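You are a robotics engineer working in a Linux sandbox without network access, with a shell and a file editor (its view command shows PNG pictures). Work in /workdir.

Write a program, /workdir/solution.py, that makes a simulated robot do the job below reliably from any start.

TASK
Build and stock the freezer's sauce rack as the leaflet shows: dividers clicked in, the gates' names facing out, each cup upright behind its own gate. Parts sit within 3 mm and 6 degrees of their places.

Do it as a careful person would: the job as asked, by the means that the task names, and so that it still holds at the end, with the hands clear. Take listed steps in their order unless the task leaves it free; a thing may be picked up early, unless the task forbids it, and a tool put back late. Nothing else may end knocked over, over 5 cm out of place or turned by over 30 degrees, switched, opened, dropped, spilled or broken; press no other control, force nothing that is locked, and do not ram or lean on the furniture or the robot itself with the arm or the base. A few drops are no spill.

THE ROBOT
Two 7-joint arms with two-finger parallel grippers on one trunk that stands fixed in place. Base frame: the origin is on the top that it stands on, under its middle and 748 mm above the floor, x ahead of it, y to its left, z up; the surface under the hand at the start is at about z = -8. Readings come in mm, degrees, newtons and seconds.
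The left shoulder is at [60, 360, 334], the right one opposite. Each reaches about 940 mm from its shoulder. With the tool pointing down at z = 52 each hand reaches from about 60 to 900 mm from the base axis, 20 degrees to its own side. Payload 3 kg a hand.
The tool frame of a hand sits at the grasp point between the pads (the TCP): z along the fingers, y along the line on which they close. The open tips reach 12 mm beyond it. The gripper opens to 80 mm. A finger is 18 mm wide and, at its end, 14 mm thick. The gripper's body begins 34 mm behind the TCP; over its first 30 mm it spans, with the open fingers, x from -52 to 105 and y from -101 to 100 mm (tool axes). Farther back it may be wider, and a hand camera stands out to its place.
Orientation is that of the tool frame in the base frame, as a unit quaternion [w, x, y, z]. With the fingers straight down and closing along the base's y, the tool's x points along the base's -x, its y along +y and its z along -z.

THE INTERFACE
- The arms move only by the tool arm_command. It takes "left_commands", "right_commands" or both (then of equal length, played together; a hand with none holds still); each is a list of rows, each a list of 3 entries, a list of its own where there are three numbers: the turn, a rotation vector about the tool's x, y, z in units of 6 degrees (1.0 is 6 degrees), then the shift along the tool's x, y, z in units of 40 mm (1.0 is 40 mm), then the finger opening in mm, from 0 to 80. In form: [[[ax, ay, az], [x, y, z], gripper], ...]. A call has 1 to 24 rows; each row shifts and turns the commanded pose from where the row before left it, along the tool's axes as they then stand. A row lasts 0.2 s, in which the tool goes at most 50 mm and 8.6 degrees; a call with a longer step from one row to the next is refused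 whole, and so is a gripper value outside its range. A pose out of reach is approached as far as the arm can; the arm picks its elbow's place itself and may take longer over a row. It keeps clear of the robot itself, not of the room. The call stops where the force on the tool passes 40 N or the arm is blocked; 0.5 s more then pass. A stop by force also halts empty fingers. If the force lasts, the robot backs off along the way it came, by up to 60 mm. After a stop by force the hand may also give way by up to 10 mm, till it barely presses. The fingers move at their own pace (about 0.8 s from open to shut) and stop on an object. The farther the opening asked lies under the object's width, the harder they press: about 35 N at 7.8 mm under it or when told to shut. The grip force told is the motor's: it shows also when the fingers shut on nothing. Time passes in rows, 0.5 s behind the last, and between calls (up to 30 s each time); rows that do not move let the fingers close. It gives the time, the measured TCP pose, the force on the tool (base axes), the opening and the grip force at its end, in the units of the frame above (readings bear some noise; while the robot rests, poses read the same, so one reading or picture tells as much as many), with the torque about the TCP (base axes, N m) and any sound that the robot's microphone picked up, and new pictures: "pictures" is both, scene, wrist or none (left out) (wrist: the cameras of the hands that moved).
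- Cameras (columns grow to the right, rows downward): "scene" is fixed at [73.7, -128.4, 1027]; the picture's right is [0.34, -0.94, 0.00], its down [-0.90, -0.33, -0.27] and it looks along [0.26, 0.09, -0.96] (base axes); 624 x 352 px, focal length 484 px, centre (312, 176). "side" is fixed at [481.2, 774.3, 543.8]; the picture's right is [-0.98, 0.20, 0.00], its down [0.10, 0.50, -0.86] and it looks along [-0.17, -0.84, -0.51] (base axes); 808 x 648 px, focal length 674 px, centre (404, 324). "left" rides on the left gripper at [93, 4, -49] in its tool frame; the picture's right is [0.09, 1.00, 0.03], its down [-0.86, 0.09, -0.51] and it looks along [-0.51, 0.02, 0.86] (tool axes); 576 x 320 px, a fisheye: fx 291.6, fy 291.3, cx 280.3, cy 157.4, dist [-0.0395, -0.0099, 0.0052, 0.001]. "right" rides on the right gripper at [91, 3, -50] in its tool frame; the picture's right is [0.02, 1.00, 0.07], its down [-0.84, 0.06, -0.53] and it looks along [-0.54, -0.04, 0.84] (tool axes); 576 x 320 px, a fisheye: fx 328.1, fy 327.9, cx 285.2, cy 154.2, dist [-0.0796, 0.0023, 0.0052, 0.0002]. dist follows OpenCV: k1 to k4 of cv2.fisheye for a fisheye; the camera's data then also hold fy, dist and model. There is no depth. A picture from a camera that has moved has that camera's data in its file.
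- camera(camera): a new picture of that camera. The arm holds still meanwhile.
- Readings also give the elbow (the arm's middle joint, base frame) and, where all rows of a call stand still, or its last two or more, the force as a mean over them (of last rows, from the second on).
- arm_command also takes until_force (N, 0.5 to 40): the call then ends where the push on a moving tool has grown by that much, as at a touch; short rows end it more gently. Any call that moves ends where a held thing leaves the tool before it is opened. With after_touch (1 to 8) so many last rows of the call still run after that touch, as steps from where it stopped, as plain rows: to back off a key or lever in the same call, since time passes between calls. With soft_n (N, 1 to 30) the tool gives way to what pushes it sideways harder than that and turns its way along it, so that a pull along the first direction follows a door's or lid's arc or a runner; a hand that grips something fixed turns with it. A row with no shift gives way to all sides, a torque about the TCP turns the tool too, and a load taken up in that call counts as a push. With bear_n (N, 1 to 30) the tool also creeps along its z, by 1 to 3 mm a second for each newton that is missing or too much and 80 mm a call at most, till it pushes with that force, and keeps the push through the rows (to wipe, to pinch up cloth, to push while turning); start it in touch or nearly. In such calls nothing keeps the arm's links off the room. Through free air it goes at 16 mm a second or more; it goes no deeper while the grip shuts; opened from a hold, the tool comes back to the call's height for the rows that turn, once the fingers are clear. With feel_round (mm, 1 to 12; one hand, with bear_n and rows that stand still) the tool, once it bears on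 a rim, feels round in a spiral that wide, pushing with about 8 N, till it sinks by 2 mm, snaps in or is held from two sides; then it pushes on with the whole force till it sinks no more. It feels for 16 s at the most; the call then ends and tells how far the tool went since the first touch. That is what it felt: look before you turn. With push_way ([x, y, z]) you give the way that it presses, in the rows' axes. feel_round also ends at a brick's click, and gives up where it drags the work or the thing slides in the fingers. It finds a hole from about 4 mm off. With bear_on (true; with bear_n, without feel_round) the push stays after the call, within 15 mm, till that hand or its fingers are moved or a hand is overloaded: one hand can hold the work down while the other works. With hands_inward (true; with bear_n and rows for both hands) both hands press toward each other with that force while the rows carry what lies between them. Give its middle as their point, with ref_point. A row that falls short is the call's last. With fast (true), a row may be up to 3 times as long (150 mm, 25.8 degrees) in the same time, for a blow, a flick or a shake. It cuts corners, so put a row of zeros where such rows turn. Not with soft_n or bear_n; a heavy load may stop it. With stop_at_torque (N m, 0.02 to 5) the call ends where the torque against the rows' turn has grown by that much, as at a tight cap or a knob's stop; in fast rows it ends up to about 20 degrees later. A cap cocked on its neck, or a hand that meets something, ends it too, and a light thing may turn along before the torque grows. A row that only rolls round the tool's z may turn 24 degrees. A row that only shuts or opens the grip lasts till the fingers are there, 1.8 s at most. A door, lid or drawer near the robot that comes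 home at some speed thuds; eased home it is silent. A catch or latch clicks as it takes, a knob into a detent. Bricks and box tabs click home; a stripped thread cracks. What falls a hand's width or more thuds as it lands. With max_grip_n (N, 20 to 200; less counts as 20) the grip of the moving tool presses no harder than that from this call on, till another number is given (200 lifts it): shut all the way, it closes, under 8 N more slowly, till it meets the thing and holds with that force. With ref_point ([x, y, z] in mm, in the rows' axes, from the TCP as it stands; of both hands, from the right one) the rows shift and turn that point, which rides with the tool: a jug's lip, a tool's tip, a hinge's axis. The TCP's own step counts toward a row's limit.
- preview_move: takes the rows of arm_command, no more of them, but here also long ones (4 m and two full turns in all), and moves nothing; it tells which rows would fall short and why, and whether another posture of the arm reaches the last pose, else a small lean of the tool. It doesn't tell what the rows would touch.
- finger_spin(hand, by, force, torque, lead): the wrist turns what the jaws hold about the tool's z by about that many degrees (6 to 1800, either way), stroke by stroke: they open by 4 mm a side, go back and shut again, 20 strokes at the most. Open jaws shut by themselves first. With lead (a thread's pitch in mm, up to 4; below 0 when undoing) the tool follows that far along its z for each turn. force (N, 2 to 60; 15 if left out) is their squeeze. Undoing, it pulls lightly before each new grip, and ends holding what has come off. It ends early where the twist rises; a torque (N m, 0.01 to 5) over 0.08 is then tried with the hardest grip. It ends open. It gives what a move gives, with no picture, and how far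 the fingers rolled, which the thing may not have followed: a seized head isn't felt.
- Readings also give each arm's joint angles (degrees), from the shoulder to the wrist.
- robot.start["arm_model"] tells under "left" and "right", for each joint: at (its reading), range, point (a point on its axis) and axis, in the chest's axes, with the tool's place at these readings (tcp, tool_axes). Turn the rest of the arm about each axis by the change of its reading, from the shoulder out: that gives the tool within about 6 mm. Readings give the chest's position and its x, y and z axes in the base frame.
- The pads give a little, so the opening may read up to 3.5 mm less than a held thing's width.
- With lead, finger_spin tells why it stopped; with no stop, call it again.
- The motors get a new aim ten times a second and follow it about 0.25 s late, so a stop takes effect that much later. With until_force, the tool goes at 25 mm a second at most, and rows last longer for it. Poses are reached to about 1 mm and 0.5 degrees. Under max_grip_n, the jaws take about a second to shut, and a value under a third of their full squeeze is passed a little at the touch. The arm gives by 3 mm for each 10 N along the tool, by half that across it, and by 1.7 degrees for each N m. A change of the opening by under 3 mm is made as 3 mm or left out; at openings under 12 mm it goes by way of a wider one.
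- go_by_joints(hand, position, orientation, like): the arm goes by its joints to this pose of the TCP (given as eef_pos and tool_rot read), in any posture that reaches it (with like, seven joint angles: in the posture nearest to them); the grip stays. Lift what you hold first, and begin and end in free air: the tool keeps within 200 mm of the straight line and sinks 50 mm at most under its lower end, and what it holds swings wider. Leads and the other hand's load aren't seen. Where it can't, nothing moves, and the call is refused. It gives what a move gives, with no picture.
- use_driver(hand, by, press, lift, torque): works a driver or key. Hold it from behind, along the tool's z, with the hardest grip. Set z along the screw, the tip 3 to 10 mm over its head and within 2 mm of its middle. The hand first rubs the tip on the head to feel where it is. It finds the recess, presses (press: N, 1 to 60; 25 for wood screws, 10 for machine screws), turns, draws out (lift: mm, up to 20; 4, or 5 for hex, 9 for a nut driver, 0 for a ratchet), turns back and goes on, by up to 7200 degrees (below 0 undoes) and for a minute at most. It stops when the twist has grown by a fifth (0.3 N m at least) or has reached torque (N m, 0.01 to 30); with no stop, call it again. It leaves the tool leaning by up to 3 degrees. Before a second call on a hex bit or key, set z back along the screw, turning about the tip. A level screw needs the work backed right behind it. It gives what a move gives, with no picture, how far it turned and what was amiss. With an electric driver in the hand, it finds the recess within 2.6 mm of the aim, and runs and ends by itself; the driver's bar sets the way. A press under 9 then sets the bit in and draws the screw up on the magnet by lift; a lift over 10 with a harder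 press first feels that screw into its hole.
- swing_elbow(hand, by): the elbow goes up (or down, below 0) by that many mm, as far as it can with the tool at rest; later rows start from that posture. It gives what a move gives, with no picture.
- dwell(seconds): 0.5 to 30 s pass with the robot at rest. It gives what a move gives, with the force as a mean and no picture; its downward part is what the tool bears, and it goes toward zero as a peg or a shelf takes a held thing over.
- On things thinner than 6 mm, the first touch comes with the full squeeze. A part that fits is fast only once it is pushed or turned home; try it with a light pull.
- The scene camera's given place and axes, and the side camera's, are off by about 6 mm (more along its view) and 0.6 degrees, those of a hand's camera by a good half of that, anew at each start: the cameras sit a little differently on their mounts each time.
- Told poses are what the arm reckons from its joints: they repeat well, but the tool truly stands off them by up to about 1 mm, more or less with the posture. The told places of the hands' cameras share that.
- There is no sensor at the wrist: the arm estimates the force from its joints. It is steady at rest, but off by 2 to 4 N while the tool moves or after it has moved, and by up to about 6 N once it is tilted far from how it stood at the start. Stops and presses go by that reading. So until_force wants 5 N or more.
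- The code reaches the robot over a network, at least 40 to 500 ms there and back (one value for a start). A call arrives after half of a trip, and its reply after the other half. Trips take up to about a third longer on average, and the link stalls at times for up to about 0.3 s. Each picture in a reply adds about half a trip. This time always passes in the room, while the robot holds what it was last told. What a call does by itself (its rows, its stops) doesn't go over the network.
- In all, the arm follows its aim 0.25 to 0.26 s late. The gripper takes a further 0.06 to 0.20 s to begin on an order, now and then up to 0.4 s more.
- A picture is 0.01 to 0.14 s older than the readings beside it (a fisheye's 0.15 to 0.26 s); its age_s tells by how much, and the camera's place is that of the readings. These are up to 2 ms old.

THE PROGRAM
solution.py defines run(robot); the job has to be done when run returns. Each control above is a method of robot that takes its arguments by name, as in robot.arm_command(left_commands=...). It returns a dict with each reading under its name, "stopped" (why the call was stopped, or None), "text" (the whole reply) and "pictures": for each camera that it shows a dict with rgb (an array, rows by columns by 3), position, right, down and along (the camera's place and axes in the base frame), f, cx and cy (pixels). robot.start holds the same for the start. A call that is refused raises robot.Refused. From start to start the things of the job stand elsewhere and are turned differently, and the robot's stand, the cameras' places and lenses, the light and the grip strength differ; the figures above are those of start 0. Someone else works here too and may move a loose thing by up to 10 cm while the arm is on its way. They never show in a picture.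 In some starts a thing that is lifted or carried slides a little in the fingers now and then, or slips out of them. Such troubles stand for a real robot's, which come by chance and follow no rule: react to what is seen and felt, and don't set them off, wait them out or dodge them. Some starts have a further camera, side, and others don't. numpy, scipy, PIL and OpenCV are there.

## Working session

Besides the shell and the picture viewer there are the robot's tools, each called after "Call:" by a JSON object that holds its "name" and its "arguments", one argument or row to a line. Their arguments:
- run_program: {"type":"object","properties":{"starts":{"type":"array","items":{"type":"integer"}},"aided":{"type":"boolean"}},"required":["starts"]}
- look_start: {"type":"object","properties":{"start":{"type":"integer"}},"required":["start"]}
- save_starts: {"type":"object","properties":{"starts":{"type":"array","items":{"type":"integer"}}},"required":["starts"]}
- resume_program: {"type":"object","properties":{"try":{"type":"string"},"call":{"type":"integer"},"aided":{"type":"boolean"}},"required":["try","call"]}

Start 0 reads:
t: 0.0
left_eef_pos: [656.5, 164.7, 298.8]
left_tool_rot: [0.0, 0.0, 1.0, 0.001]
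left_ft_force: [0.0, 0.0, 0.0]
left_torque: [0.0, 0.0, 0.0]
left_opening: 80.0
left_grasp_force: 0.0
left_joint angles: [15.4, 15.4, 3.0, 103.2, -1.0, 61.5, 18.8]
left_elbow: [216.0, 313.0, 617.0]
right_eef_pos: [549.5, -357.9, 330.3]
right_tool_rot: [0.001, -0.001, 1.0, -0.001]
right_ft_force: [0.0, 0.0, 0.0]
right_torque: [0.0, 0.0, 0.0]
right_opening: 80.0
right_grasp_force: 0.1
right_joint angles: [0.5, -9.7, -0.2, 130.0, -0.1, 59.6, 0.3]
right_elbow: [88.0, -359.9, 659.2]
chest position: [0.1, 0.1, 334.0]
chest axes: [[1.0, 0.0, 0.0], [0.0, 1.0, 0.0], [0.0, 0.0, 1.0]]
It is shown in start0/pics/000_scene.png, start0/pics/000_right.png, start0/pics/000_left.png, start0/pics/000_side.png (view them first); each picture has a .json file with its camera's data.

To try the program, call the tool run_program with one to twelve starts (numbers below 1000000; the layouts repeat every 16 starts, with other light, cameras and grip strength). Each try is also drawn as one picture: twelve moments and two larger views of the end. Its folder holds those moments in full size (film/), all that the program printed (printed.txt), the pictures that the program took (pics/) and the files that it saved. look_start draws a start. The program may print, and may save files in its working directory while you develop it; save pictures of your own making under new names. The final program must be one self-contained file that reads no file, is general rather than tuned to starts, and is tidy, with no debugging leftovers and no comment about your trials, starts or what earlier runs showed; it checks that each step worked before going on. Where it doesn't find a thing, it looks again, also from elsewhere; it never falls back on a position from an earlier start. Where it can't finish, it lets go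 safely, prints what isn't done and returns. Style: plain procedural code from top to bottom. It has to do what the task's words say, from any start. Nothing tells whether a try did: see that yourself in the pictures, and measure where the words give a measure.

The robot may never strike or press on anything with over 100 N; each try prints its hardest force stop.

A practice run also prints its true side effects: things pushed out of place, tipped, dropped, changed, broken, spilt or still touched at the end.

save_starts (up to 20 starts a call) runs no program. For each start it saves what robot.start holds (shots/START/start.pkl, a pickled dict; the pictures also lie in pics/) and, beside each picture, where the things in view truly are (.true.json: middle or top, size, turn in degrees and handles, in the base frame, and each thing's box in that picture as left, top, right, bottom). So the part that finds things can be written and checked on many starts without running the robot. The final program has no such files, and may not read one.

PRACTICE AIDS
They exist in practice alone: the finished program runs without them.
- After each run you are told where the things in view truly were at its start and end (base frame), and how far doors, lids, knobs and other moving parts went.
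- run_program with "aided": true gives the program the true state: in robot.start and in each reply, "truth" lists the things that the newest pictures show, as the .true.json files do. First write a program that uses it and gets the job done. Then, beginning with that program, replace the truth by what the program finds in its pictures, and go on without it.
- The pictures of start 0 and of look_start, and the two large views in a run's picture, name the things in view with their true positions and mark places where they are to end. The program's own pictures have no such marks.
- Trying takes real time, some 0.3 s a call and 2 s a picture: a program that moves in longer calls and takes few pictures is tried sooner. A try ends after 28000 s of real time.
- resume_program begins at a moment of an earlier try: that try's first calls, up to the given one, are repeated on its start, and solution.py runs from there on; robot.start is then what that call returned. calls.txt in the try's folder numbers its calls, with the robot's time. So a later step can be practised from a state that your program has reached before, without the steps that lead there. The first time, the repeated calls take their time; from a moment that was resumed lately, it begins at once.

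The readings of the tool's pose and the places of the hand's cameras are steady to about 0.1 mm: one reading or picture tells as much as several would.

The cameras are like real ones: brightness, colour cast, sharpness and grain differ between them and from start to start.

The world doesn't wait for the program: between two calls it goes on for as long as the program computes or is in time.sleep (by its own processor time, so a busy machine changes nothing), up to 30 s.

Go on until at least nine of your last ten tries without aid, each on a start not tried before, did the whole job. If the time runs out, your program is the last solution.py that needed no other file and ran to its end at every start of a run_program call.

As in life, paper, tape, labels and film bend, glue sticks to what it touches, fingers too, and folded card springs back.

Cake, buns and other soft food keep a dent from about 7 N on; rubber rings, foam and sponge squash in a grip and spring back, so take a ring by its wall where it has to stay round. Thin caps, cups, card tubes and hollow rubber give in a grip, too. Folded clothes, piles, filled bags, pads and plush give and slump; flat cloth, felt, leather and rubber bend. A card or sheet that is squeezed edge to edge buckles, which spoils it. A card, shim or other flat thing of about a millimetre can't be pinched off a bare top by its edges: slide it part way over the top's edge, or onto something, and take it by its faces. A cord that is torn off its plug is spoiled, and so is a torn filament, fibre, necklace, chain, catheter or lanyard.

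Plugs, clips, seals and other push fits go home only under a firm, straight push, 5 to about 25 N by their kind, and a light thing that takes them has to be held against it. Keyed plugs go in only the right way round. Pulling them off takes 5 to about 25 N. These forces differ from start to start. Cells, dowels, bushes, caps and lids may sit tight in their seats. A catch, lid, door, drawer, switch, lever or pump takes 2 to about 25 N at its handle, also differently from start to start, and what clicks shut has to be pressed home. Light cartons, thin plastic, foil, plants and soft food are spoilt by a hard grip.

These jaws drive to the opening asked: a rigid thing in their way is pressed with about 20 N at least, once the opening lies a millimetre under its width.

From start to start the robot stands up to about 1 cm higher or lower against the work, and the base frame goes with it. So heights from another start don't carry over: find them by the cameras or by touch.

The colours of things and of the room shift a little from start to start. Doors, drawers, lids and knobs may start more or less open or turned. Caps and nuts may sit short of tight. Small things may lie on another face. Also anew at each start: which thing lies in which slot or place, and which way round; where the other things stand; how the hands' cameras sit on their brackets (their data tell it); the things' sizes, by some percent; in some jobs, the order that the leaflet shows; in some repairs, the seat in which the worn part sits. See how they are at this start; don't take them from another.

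```bash
cd /workdir; ls -laR . | head -50; cat start0/pics/*.json
```

```text
.:
total 16
drwxr-xr-x  4 agent agent 4096 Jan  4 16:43 .
drwxr-xr-x 22 root  root  4096 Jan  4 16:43 ..
drwxr-xr-x  2 agent agent 4096 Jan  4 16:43 pics
drwxr-xr-x  3 agent agent 4096 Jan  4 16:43 start0

./pics:
total 8
drwxr-xr-x 2 agent agent 4096 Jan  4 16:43 .
drwxr-xr-x 4 agent agent 4096 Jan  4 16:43 ..

./start0:
total 12
drwxr-xr-x 3 agent agent 4096 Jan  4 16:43 .
drwxr-xr-x 4 agent agent 4096 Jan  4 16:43 ..
drwxr-xr-x 2 agent agent 4096 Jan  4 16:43 pics

./start0/pics:
total 1716
drwxr-xr-x 2 agent agent   4096 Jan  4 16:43 .
drwxr-xr-x 3 agent agent   4096 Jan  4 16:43 ..
-rw-r--r-- 1 agent agent    271 Jan  1  1970 000_left.json
-rw-r--r-- 1 agent agent 234750 Jan  1  1970 000_left.png
-rw-r--r-- 1 agent agent    272 Jan  1  1970 000_right.json
-rw-r--r-- 1 agent agent 256380 Jan  1  1970 000_right.png
-rw-r--r-- 1 agent agent    195 Jan  1  1970 000_scene.json
-rw-r--r-- 1 agent agent 352237 Jan  1  1970 000_scene.png
-rw-r--r-- 1 agent agent    192 Jan  1  1970 000_side.json
-rw-r--r-- 1 agent agent 883110 Jan  1  1970 000_side.png
{"position": [563.3, 169.0, 347.9], "right": [-0.0935, 0.9954, -0.0246], "down": [0.8545, 0.0929, 0.511], "along": [0.5109, 0.0268, -0.8592], "f": 291.6, "cx": 280.3, "cy": 157.4, "fy": 291.3, "dist": [-0.0395, -0.0099, 0.0052, 0.001], "model": "fisheye", "age_s": 0.223}{"position": [459.3, -355.6, 380.0], "right": [-0.0255, 0.9973, -0.069], "down": [0.8426, 0.0585, 0.5353], "along": [0.5379, -0.0445, -0.8419], "f": 328.1, "cx": 285.2, "cy": 154.2, "fy": 327.9, "dist": [-0.0796, 0.0023, 0.0052, 0.0002], "model": "fisheye", "age_s": 0.22}{"position": [73.7, -128.4, 1027.0], "right": [0.3446, -0.9388, 0.0], "down": [-0.903, -0.3314, -0.2735], "along":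 [0.2567, 0.0942, -0.9619], "f": 483.6, "cx": 312.0, "cy": 176.0, "age_s": 0.107}{"position": [481.2, 774.3, 543.8], "right": [-0.9797, 0.2006, 0.0], "down": [0.1024, 0.5, -0.8599], "along": [-0.1725, -0.8425, -0.5104], "f": 674.5, "cx": 404.0, "cy": 324.0, "age_s": 0.123}
```

View /workdir/start0/pics/000_scene.png

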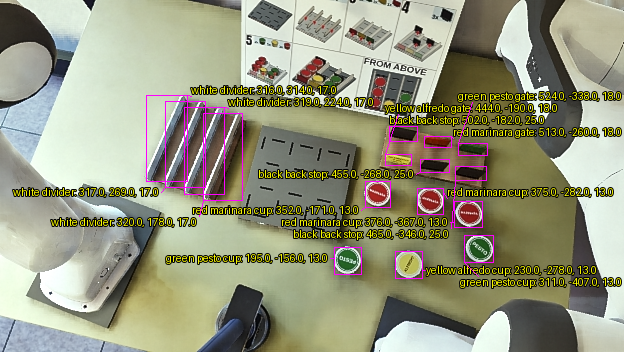

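View /workdir/start0/pics/000_right.png

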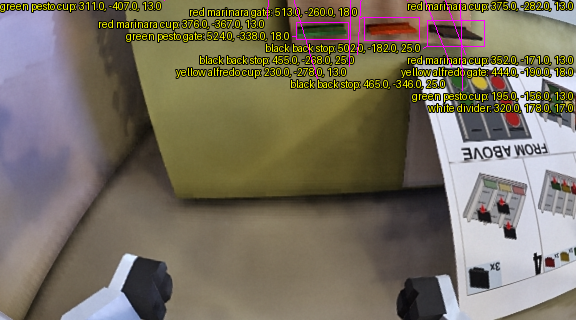

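View /workdir/start0/pics/000_left.png

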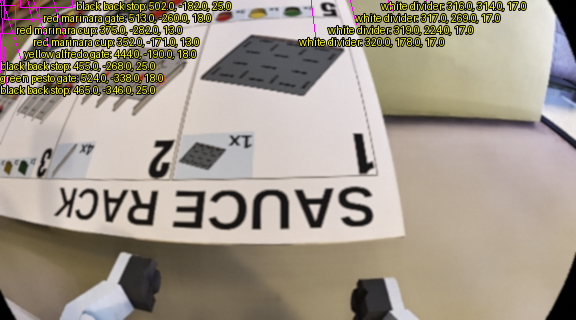

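View /workdir/start0/pics/000_side.png

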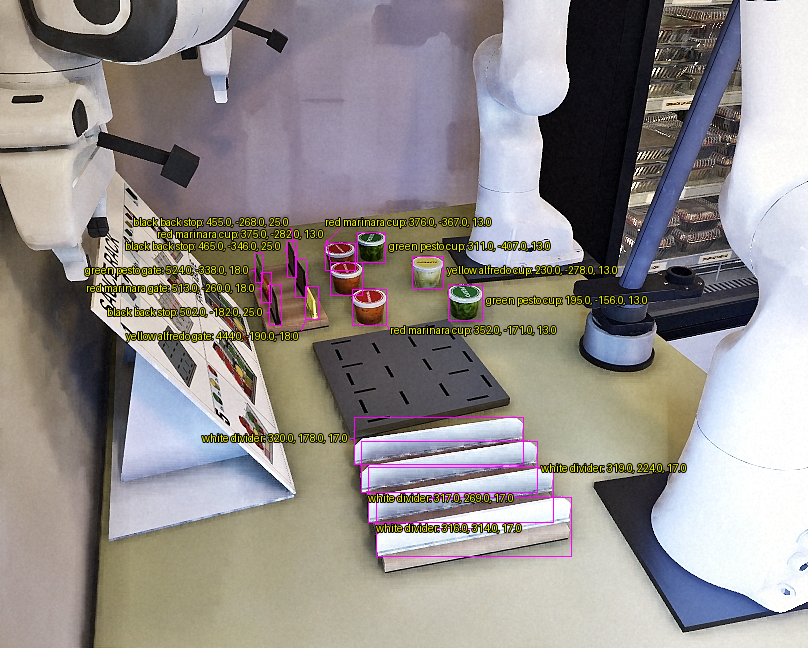

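Call:
{"name": "save_starts", "arguments": {
  "starts": [0,1,2,3,4,5,6,7,8,9,10,11,12,13,14,15]
}}

```text
shots/0: start.pkl, pics/000_scene.true.json, pics/000_right.true.json, pics/000_left.true.json, pics/000_side.true.json
shots/1: start.pkl, pics/000_scene.true.json, pics/000_right.true.json, pics/000_left.true.json, pics/000_side.true.json
shots/2: start.pkl, pics/000_scene.true.json, pics/000_right.true.json, pics/000_left.true.json, pics/000_side.true.json
shots/3: start.pkl, pics/000_scene.true.json, pics/000_right.true.json, pics/000_left.true.json, pics/000_side.true.json
shots/4: start.pkl, pics/000_scene.true.json, pics/000_right.true.json, pics/000_left.true.json, pics/000_side.true.json
shots/5: start.pkl, pics/000_scene.true.json, pics/000_right.true.json, pics/000_left.true.json, pics/000_side.true.json
shots/6: start.pkl, pics/000_scene.true.json, pics/000_right.true.json, pics/000_left.true.json, pics/000_side.true.json
shots/7: start.pkl, pics/000_scene.true.json, pics/000_right.true.json, pics/000_left.true.json, pics/000_side.true.json
shots/8: start.pkl, pics/000_scene.true.json, pics/000_right.true.json, pics/000_left.true.json, pics/000_side.true.json
shots/9: start.pkl, pics/000_scene.true.json, pics/000_right.true.json, pics/000_left.true.json, pics/000_side.true.json
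shots/10: start.pkl, pics/000_scene.true.json, pics/000_right.true.json, pics/000_left.true.json, pics/000_side.true.json
shots/11: start.pkl, pics/000_scene.true.json, pics/000_right.true.json, pics/000_left.true.json, pics/000_side.true.json
shots/12: start.pkl, pics/000_scene.true.json, pics/000_right.true.json, pics/000_left.true.json, pics/000_side.true.json
shots/13: start.pkl, pics/000_scene.true.json, pics/000_right.true.json, pics/000_left.true.json, pics/000_side.true.json
shots/14: start.pkl, pics/000_scene.true.json, pics/000_right.true.json, pics/000_left.true.json, pics/000_side.true.json
shots/15: start.pkl, pics/000_scene.true.json, pics/000_right.true.json, pics/000_left.true.json, pics/000_side.true.json
```

```bash
cd /workdir; nproc; free -g; python3 -c "import cv2,scipy,numpy,sys;print(cv2.__version__,scipy.__version__,numpy.__version__,sys.version)"; pip list 2>/dev/null | head -60
```

```text
2
               total        used        free      shared  buff/cache   available
Mem:               3           0           3           0           0           3
Swap:              0           0           0
4.12.0 1.16.1 2.3.5 3.13.15 (main, Aug  5 2026, 12:25:43) [GCC 15.3.0]
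```

```bash
cd /workdir; ls shots/0 shots/0/pics; cat shots/0/pics/000_scene.true.json; echo; python3 -c "
import pickle
s=pickle.load(open('shots/0/start.pkl','rb'))
for k,v in s.items():
    if k!='pictures': print(k,v)
for k,v in s['pictures'].items(): print(k,{a:(b if a!='rgb' else b.shape) for a,b in v.items()})
"
```

```text
shots/0:
pics
start.pkl

shots/0/pics:
000_left.json
000_left.png
000_left.true.json
000_right.json
000_right.png
000_right.true.json
000_scene.json
000_scene.png
000_scene.true.json
000_side.json
000_side.png
000_side.true.json
{"time_s": 0.0, "things": [{"name": "red marinara gate", "centre": [513.0, -260.0, 18.0], "size": [53.0, 10.0, 42.0], "yaw": 101.0, "tilt": 0, "foot_top_z": [-3.0, 39.0], "box": [424, 136, 451, 147]}, {"name": "black back stop", "centre": [502.0, -182.0, 25.0], "size": [53.0, 10.0, 57.0], "yaw": 98.0, "tilt": 0, "foot_top_z": [-3.0, 54.0], "box": [389, 126, 417, 141]}, {"name": "red marinara cup", "centre": [375.0, -282.0, 13.0], "size": [55.0, 55.0, 41.0], "yaw": -88.0, "tilt": 0, "foot_top_z": [-8.0, 34.0], "box": [417, 188, 443, 214]}, {"name": "red marinara cup", "centre": [352.0, -171.0, 13.0], "size": [55.0, 55.0, 41.0], "yaw": -93.0, "tilt": 0, "foot_top_z": [-8.0, 34.0], "box": [365, 181, 390, 207]}, {"name": "red marinara cup", "centre": [376.0, -367.0, 13.0], "size": [55.0, 55.0, 41.0], "yaw": -75.0, "tilt": 0, "foot_top_z": [-8.0, 34.0], "box": [454, 201, 482, 227]}, {"name": "yellow alfredo gate", "centre": [444.0, -190.0, 18.0], "size": [53.0, 10.0, 42.0], "yaw": -82.0, "tilt": 0, "foot_top_z": [-3.0, 39.0], "box": [385, 154, 411, 165]}, {"name": "black back stop", "centre": [455.0, -268.0, 25.0], "size": [53.0, 10.0, 57.0], "yaw": -78.0, "tilt": 0, "foot_top_z": [-3.0, 54.0], "box": [420, 159, 449, 172]},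 {"name": "yellow alfredo cup", "centre": [230.0, -278.0, 13.0], "size": [55.0, 55.0, 41.0], "yaw": -10.0, "tilt": 0, "foot_top_z": [-8.0, 34.0], "box": [395, 251, 422, 278]}, {"name": "green pesto gate", "centre": [524.0, -338.0, 18.0], "size": [53.0, 10.0, 42.0], "yaw": 98.0, "tilt": 0, "foot_top_z": [-3.0, 39.0], "box": [458, 143, 487, 155]}, {"name": "black back stop", "centre": [465.0, -346.0, 25.0], "size": [53.0, 10.0, 57.0], "yaw": -82.0, "tilt": 0, "foot_top_z": [-3.0, 54.0], "box": [455, 166, 486, 180]}, {"name": "green pesto cup", "centre": [311.0, -407.0, 13.0], "size": [55.0, 55.0, 41.0], "yaw": -111.0, "tilt": 0, "foot_top_z": [-8.0, 34.0], "box": [464, 235, 493, 262]}, {"name": "green pesto cup", "centre": [195.0, -156.0, 13.0], "size": [55.0, 55.0, 41.0], "yaw": 93.0, "tilt": 0, "foot_top_z": [-8.0, 34.0], "box": [334, 247, 361, 274]}, {"name": "white divider", "centre": [316.0, 314.0, 17.0], "size": [10.0, 207.0, 41.0], "yaw": 92.0, "tilt": 0, "foot_top_z": [-3.0, 38.0], "box": [146, 95, 187, 181]}, {"name": "white divider", "centre": [317.0, 269.0, 17.0], "size": [10.0, 207.0, 41.0], "yaw": 92.0, "tilt": 0, "foot_top_z": [-3.0, 38.0], "box": [165, 101, 205, 187]}, {"name": "white divider", "centre": [319.0, 224.0, 17.0], "size": [10.0, 207.0, 41.0], "yaw": 92.0, "tilt": 0, "foot_top_z": [-3.0, 38.0], "box": [184, 107, 224, 194]}, {"name": "white divider", "centre": [320.0, 178.0, 17.0], "size": [10.0, 207.0, 41.0], "yaw": 91.0, "tilt": 0, "foot_top_z": [-3.0, 38.0], "box": [203, 113, 242, 200]}]}
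stopped None
text t: 0.0
left_eef_pos: [656.5, 164.7, 298.8]
left_tool_rot: [0.0, 0.0, 1.0, 0.001]
left_ft_force: [0.0, 0.0, 0.0]
left_torque: [0.0, 0.0, 0.0]
left_opening: 80.0
left_grasp_force: 0.0
left_joint angles: [15.4, 15.4, 3.0, 103.2, -1.0, 61.5, 18.8]
left_elbow: [216.0, 313.0, 617.0]
right_eef_pos: [549.5, -357.9, 330.3]
right_tool_rot: [0.001, -0.001, 1.0, -0.001]
right_ft_force: [0.0, 0.0, 0.0]
right_torque: [0.0, 0.0, 0.0]
right_opening: 80.0
right_grasp_force: 0.1
right_joint angles: [0.5, -9.7, -0.2, 130.0, -0.1, 59.6, 0.3]
right_elbow: [88.0, -359.9, 659.2]
chest position: [0.1, 0.1, 334.0]
chest axes: [[1.0, 0.0, 0.0], [0.0, 1.0, 0.0], [0.0, 0.0, 1.0]]
t 0.0
left_eef_pos [656.5, 164.7, 298.8]
left_tool_rot [0.0, 0.0, 1.0, 0.001]
left_ft_force [0.0, 0.0, 0.0]
left_torque [0.0, 0.0, 0.0]
left_opening 80.0
left_grasp_force 0.0
left_joint angles [15.4, 15.4, 3.0, 103.2, -1.0, 61.5, 18.8]
left_elbow [216.0, 313.0, 617.0]
right_eef_pos [549.5, -357.9, 330.3]
right_tool_rot [0.001, -0.001, 1.0, -0.001]
right_ft_force [0.0, 0.0, 0.0]
right_torque [0.0, 0.0, 0.0]
right_opening 80.0
right_grasp_force 0.1
right_joint angles [0.5, -9.7, -0.2, 130.0, -0.1, 59.6, 0.3]
right_elbow [88.0, -359.9, 659.2]
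chest position [0.1, 0.1, 334.0]
chest axes [[1.0, 0.0, 0.0], [0.0, 1.0, 0.0], [0.0, 0.0, 1.0]]
arm_model {'left': {'at': [15.38, 15.38, 3.02, 103.19, -0.98, 61.5, 18.76], 'range': [[-164.0, 164.0], [-99.0, 99.0], [-164.0, 164.0], [6.0, 174.0], [-164.0, 164.0], [-33.0, 179.0], [-209.0, 119.0]], 'point': [[60.0, 360.0, 0.0], [60.0, 360.0, 0.0], [140.8, 337.8, 304.7], [216.3, 312.5, 282.9], [573.5, 192.8, 171.8], [573.5, 192.8, 171.8], [656.8, 164.7, 64.7]], 'axis': [[0.0, 0.0, -1.0], [0.2652, 0.9642, 0.0], [-0.2558, 0.0703, -0.9642], [0.3137, 0.9494, -0.014], [-0.8319, 0.2819, 0.4779], [0.3215, 0.9469, 0.001], [0.0005, -0.0012, 1.0]], 'slides': [False, False, False, False, False, False, False], 'tcp': [656.7, 164.8, -35.3], 'tool_axes': [[-1.0, -0.0001, 0.0005], [-0.0001, 1.0, 0.0012], [-0.0005, 0.0012, -1.0]]}, 'right': {'at': [0.47, -9.75, -0.2, 130.01, -0.12, 59.64, 0.26], 'range': [[-164.0, 164.0], [-99.0, 99.0], [-164.0, 164.0], [6.0, 174.0], [-164.0, 164.0], [-33.0, 179.0], [-209.0, 119.0]], 'point': [[60.0, -360.0, 0.0], [60.0, -360.0, 0.0], [6.5, -360.4, 311.5], [87.8, -360.1, 325.4], [461.1, -358.2, 203.2], [461.1, -358.2, 203.2], [549.2, -357.8, 96.3]], 'axis': [[0.0, 0.0, 1.0], [-0.0082, 1.0, 0.0], [-0.1693, -0.0014, 0.9856], [-0.0047, 1.0, 0.0006], [0.8637, 0.0044, -0.5039], [-0.0058, 1.0, -0.0013], [0.0017, -0.0013, -1.0]], 'slides': [False, False, False, False, False, False, False], 'tcp': [549.4, -358.0, -3.7], 'tool_axes': [[-1.0, -0.0014, -0.0017], [-0.0014, 1.0, -0.0013], [0.0017, -0.0013, -1.0]]}}
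scene {'position': array([  73.7, -128.4, 1027. ]), 'right': array([ 0.3446, -0.9388,  0.    ]), 'down': array([-0.903 , -0.3314, -0.2735]), 'along': array([ 0.2567,  0.0942, -0.9619]), 'f': 483.6, 'cx': 312.0, 'cy': 176.0, 'age_s': 0.107, 'rgb': (352, 624, 3)}
right {'position': array([ 459.3, -355.6,  380. ]), 'right': array([-0.0255,  0.9973, -0.069 ]), 'down': array([0.8426, 0.0585, 0.5353]), 'along': array([ 0.5379, -0.0445, -0.8419]), 'f': 328.1, 'cx': 285.2, 'cy': 154.2, 'fy': 327.9, 'dist': array([-0.0796,  0.0023,  0.0052,  0.0002]), 'model': 'fisheye', 'age_s': 0.22, 'rgb': (320, 576, 3)}
left {'position': array([563.3, 169. , 347.9]), 'right': array([-0.0935,  0.9954, -0.0246]), 'down': array([0.8545, 0.0929, 0.511 ]), 'along': array([ 0.5109,  0.0268, -0.8592]), 'f': 291.6, 'cx': 280.3, 'cy': 157.4, 'fy': 291.3, 'dist': array([-0.0395, -0.0099,  0.0052,  0.001 ]), 'model': 'fisheye', 'age_s': 0.223, 'rgb': (320, 576, 3)}
side {'position': array([481.2, 774.3, 543.8]), 'right': array([-0.9797,  0.2006,  0.    ]), 'down': array([ 0.1024,  0.5   , -0.8599]), 'along': array([-0.1725, -0.8425, -0.5104]), 'f': 674.5, 'cx': 404.0, 'cy': 324.0, 'age_s': 0.123, 'rgb': (648, 808, 3)}
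```

```bash
cd /workdir; mkdir -p v; python3 -c "
import pickle,cv2,numpy as np
for g in range(2):
    ims=[]
    for i in range(g*8,g*8+8):
        s=pickle.load(open(f'shots/{i}/start.pkl','rb'))
        im=np.ascontiguousarray(s['pictures']['scene']['rgb'][:,:,::-1])
        print(i,im.shape,s['pictures']['scene']['position'],s['pictures']['scene']['f'],s['left_eef_pos'],s['right_eef_pos'],[ (k,v['rgb'].shape,v['f']) for k,v in s['pictures'].items()])
        im=cv2.resize(im,(936,528),interpolation=cv2.INTER_CUBIC)
        cv2.putText(im,str(i),(10,30),0,1,(0,0,255),2)
        ims.append(im)
    cv2.imwrite(f'v/sc{g}.png',np.vstack([np.hstack(ims[j:j+2]) for j in range(0,8,2)]))
"
```

```text
0 (352, 624, 3) [  73.7 -128.4 1027. ] 483.6 [656.5, 164.7, 298.8] [549.5, -357.9, 330.3] [('scene', (352, 624, 3), 483.6), ('right', (320, 576, 3), 328.1), ('left', (320, 576, 3), 291.6), ('side', (648, 808, 3), 674.5)]
1 (352, 624, 3) [ -65.1   37.3 1366.7] 483.6 [543.0, 144.5, 278.7] [609.1, -300.4, 245.6] [('scene', (352, 624, 3), 483.6), ('right', (320, 576, 3), 289.0), ('left', (320, 576, 3), 312.5), ('side', (648, 808, 3), 890.2)]
2 (352, 624, 3) [  26.9 -130.8 1006.4] 483.6 [500.9, 236.3, 297.9] [565.8, -239.7, 263.0] [('scene', (352, 624, 3), 483.6), ('right', (320, 576, 3), 328.0), ('left', (320, 576, 3), 293.5), ('side', (648, 808, 3), 890.2)]
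3 (352, 624, 3) [ 116.2   41.1 1084.4] 373.7 [571.0, -48.8, 312.3] [437.9, -511.6, 338.5] [('scene', (352, 624, 3), 373.7), ('right', (320, 576, 3), 328.7), ('left', (320, 576, 3), 293.4), ('side', (648, 808, 3), 890.2)]
4 (352, 624, 3) [  61.1  -64.3 1048.5] 359.8 [615.5, 169.3, 257.5] [496.8, -293.3, 272.3] [('scene', (352, 624, 3), 359.8), ('right', (320, 576, 3), 299.4), ('left', (320, 576, 3), 304.3), ('side', (648, 808, 3), 796.3)]
5 (352, 624, 3) [-98.1 -23.6 888.4] 211.9 [608.7, 19.4, 319.8] [506.3, -462.6, 244.8] [('scene', (352, 624, 3), 211.9), ('right', (320, 576, 3), 286.6), ('left', (320, 576, 3), 290.0), ('side', (648, 808, 3), 826.1)]
6 (352, 624, 3) [-99.4  13.4 884.8] 224.5 [548.1, 206.5, 318.2] [498.4, -255.2, 251.8] [('scene', (352, 624, 3), 224.5), ('right', (320, 576, 3), 286.2), ('left', (320, 576, 3), 323.8), ('side', (648, 808, 3), 765.9)]
7 (352, 624, 3) [ 284.3 -177.2 1090.8] 319.1 [659.0, -0.3, 304.4] [431.9, -508.2, 314.6] [('scene', (352, 624, 3), 319.1), ('right', (320, 576, 3), 322.5), ('left', (320, 576, 3), 297.2), ('side', (648, 808, 3), 687.3)]
8 (352, 624, 3) [  18.7   62.9 1049.3] 397.2 [533.0, 66.9, 326.4] [416.6, -339.0, 284.1] [('scene', (352, 624, 3), 397.2), ('right', (320, 576, 3), 313.8), ('left', (320, 576, 3), 300.6), ('side', (648, 808, 3), 883.5)]
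9 (352, 624, 3) [  80.2  -29.3 1103.3] 483.6 [517.3, 145.9, 327.0] [451.7, -245.8, 329.7] [('scene', (352, 624, 3), 483.6), ('right', (320, 576, 3), 291.9), ('left', (320, 576, 3), 315.0), ('side', (648, 808, 3), 890.2)]
10 (352, 624, 3) [  18.3   47.2 1043.7] 400.4 [590.9, 46.6, 277.9] [529.1, -369.7, 310.8] [('scene', (352, 624, 3), 400.4), ('right', (320, 576, 3), 311.0), ('left', (320, 576, 3), 293.4), ('side', (648, 808, 3), 890.2)]
11 (352, 624, 3) [  36.7  -52.1 1036.3] 483.6 [552.3, 90.3, 304.9] [523.5, -410.3, 257.5] [('scene', (352, 624, 3), 483.6), ('right', (320, 576, 3), 302.0), ('left', (320, 576, 3), 288.6), ('side', (648, 808, 3), 890.2)]
12 (352, 624, 3) [ -35.3 -103.1 1130.7] 429.9 [472.3, 112.2, 250.9] [694.6, -359.9, 250.3] [('scene', (352, 624, 3), 429.9), ('right', (320, 576, 3), 304.6), ('left', (320, 576, 3), 324.2), ('side', (648, 808, 3), 869.7)]
13 (352, 624, 3) [ -11.6   26.8 1151.2] 354.3 [537.8, 156.2, 320.7] [694.4, -360.1, 240.8] [('scene', (352, 624, 3), 354.3), ('right', (320, 576, 3), 300.1), ('left', (320, 576, 3), 311.6), ('side', (648, 808, 3), 692.2)]
14 (352, 624, 3) [   9.2 -144.5 1030.2] 483.6 [586.2, 110.7, 305.1] [493.3, -455.8, 276.1] [('scene', (352, 624, 3), 483.6), ('right', (320, 576, 3), 316.2), ('left', (320, 576, 3), 303.0), ('side', (648, 808, 3), 854.7)]
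15 (352, 624, 3) [  -2.  -171.5 1019.4] 456.3 [559.6, 72.8, 342.4] [583.4, -352.5, 303.9] [('scene', (352, 624, 3), 456.3), ('right', (320, 576, 3), 313.4), ('left', (320, 576, 3), 315.7), ('side', (648, 808, 3), 821.3)]
```

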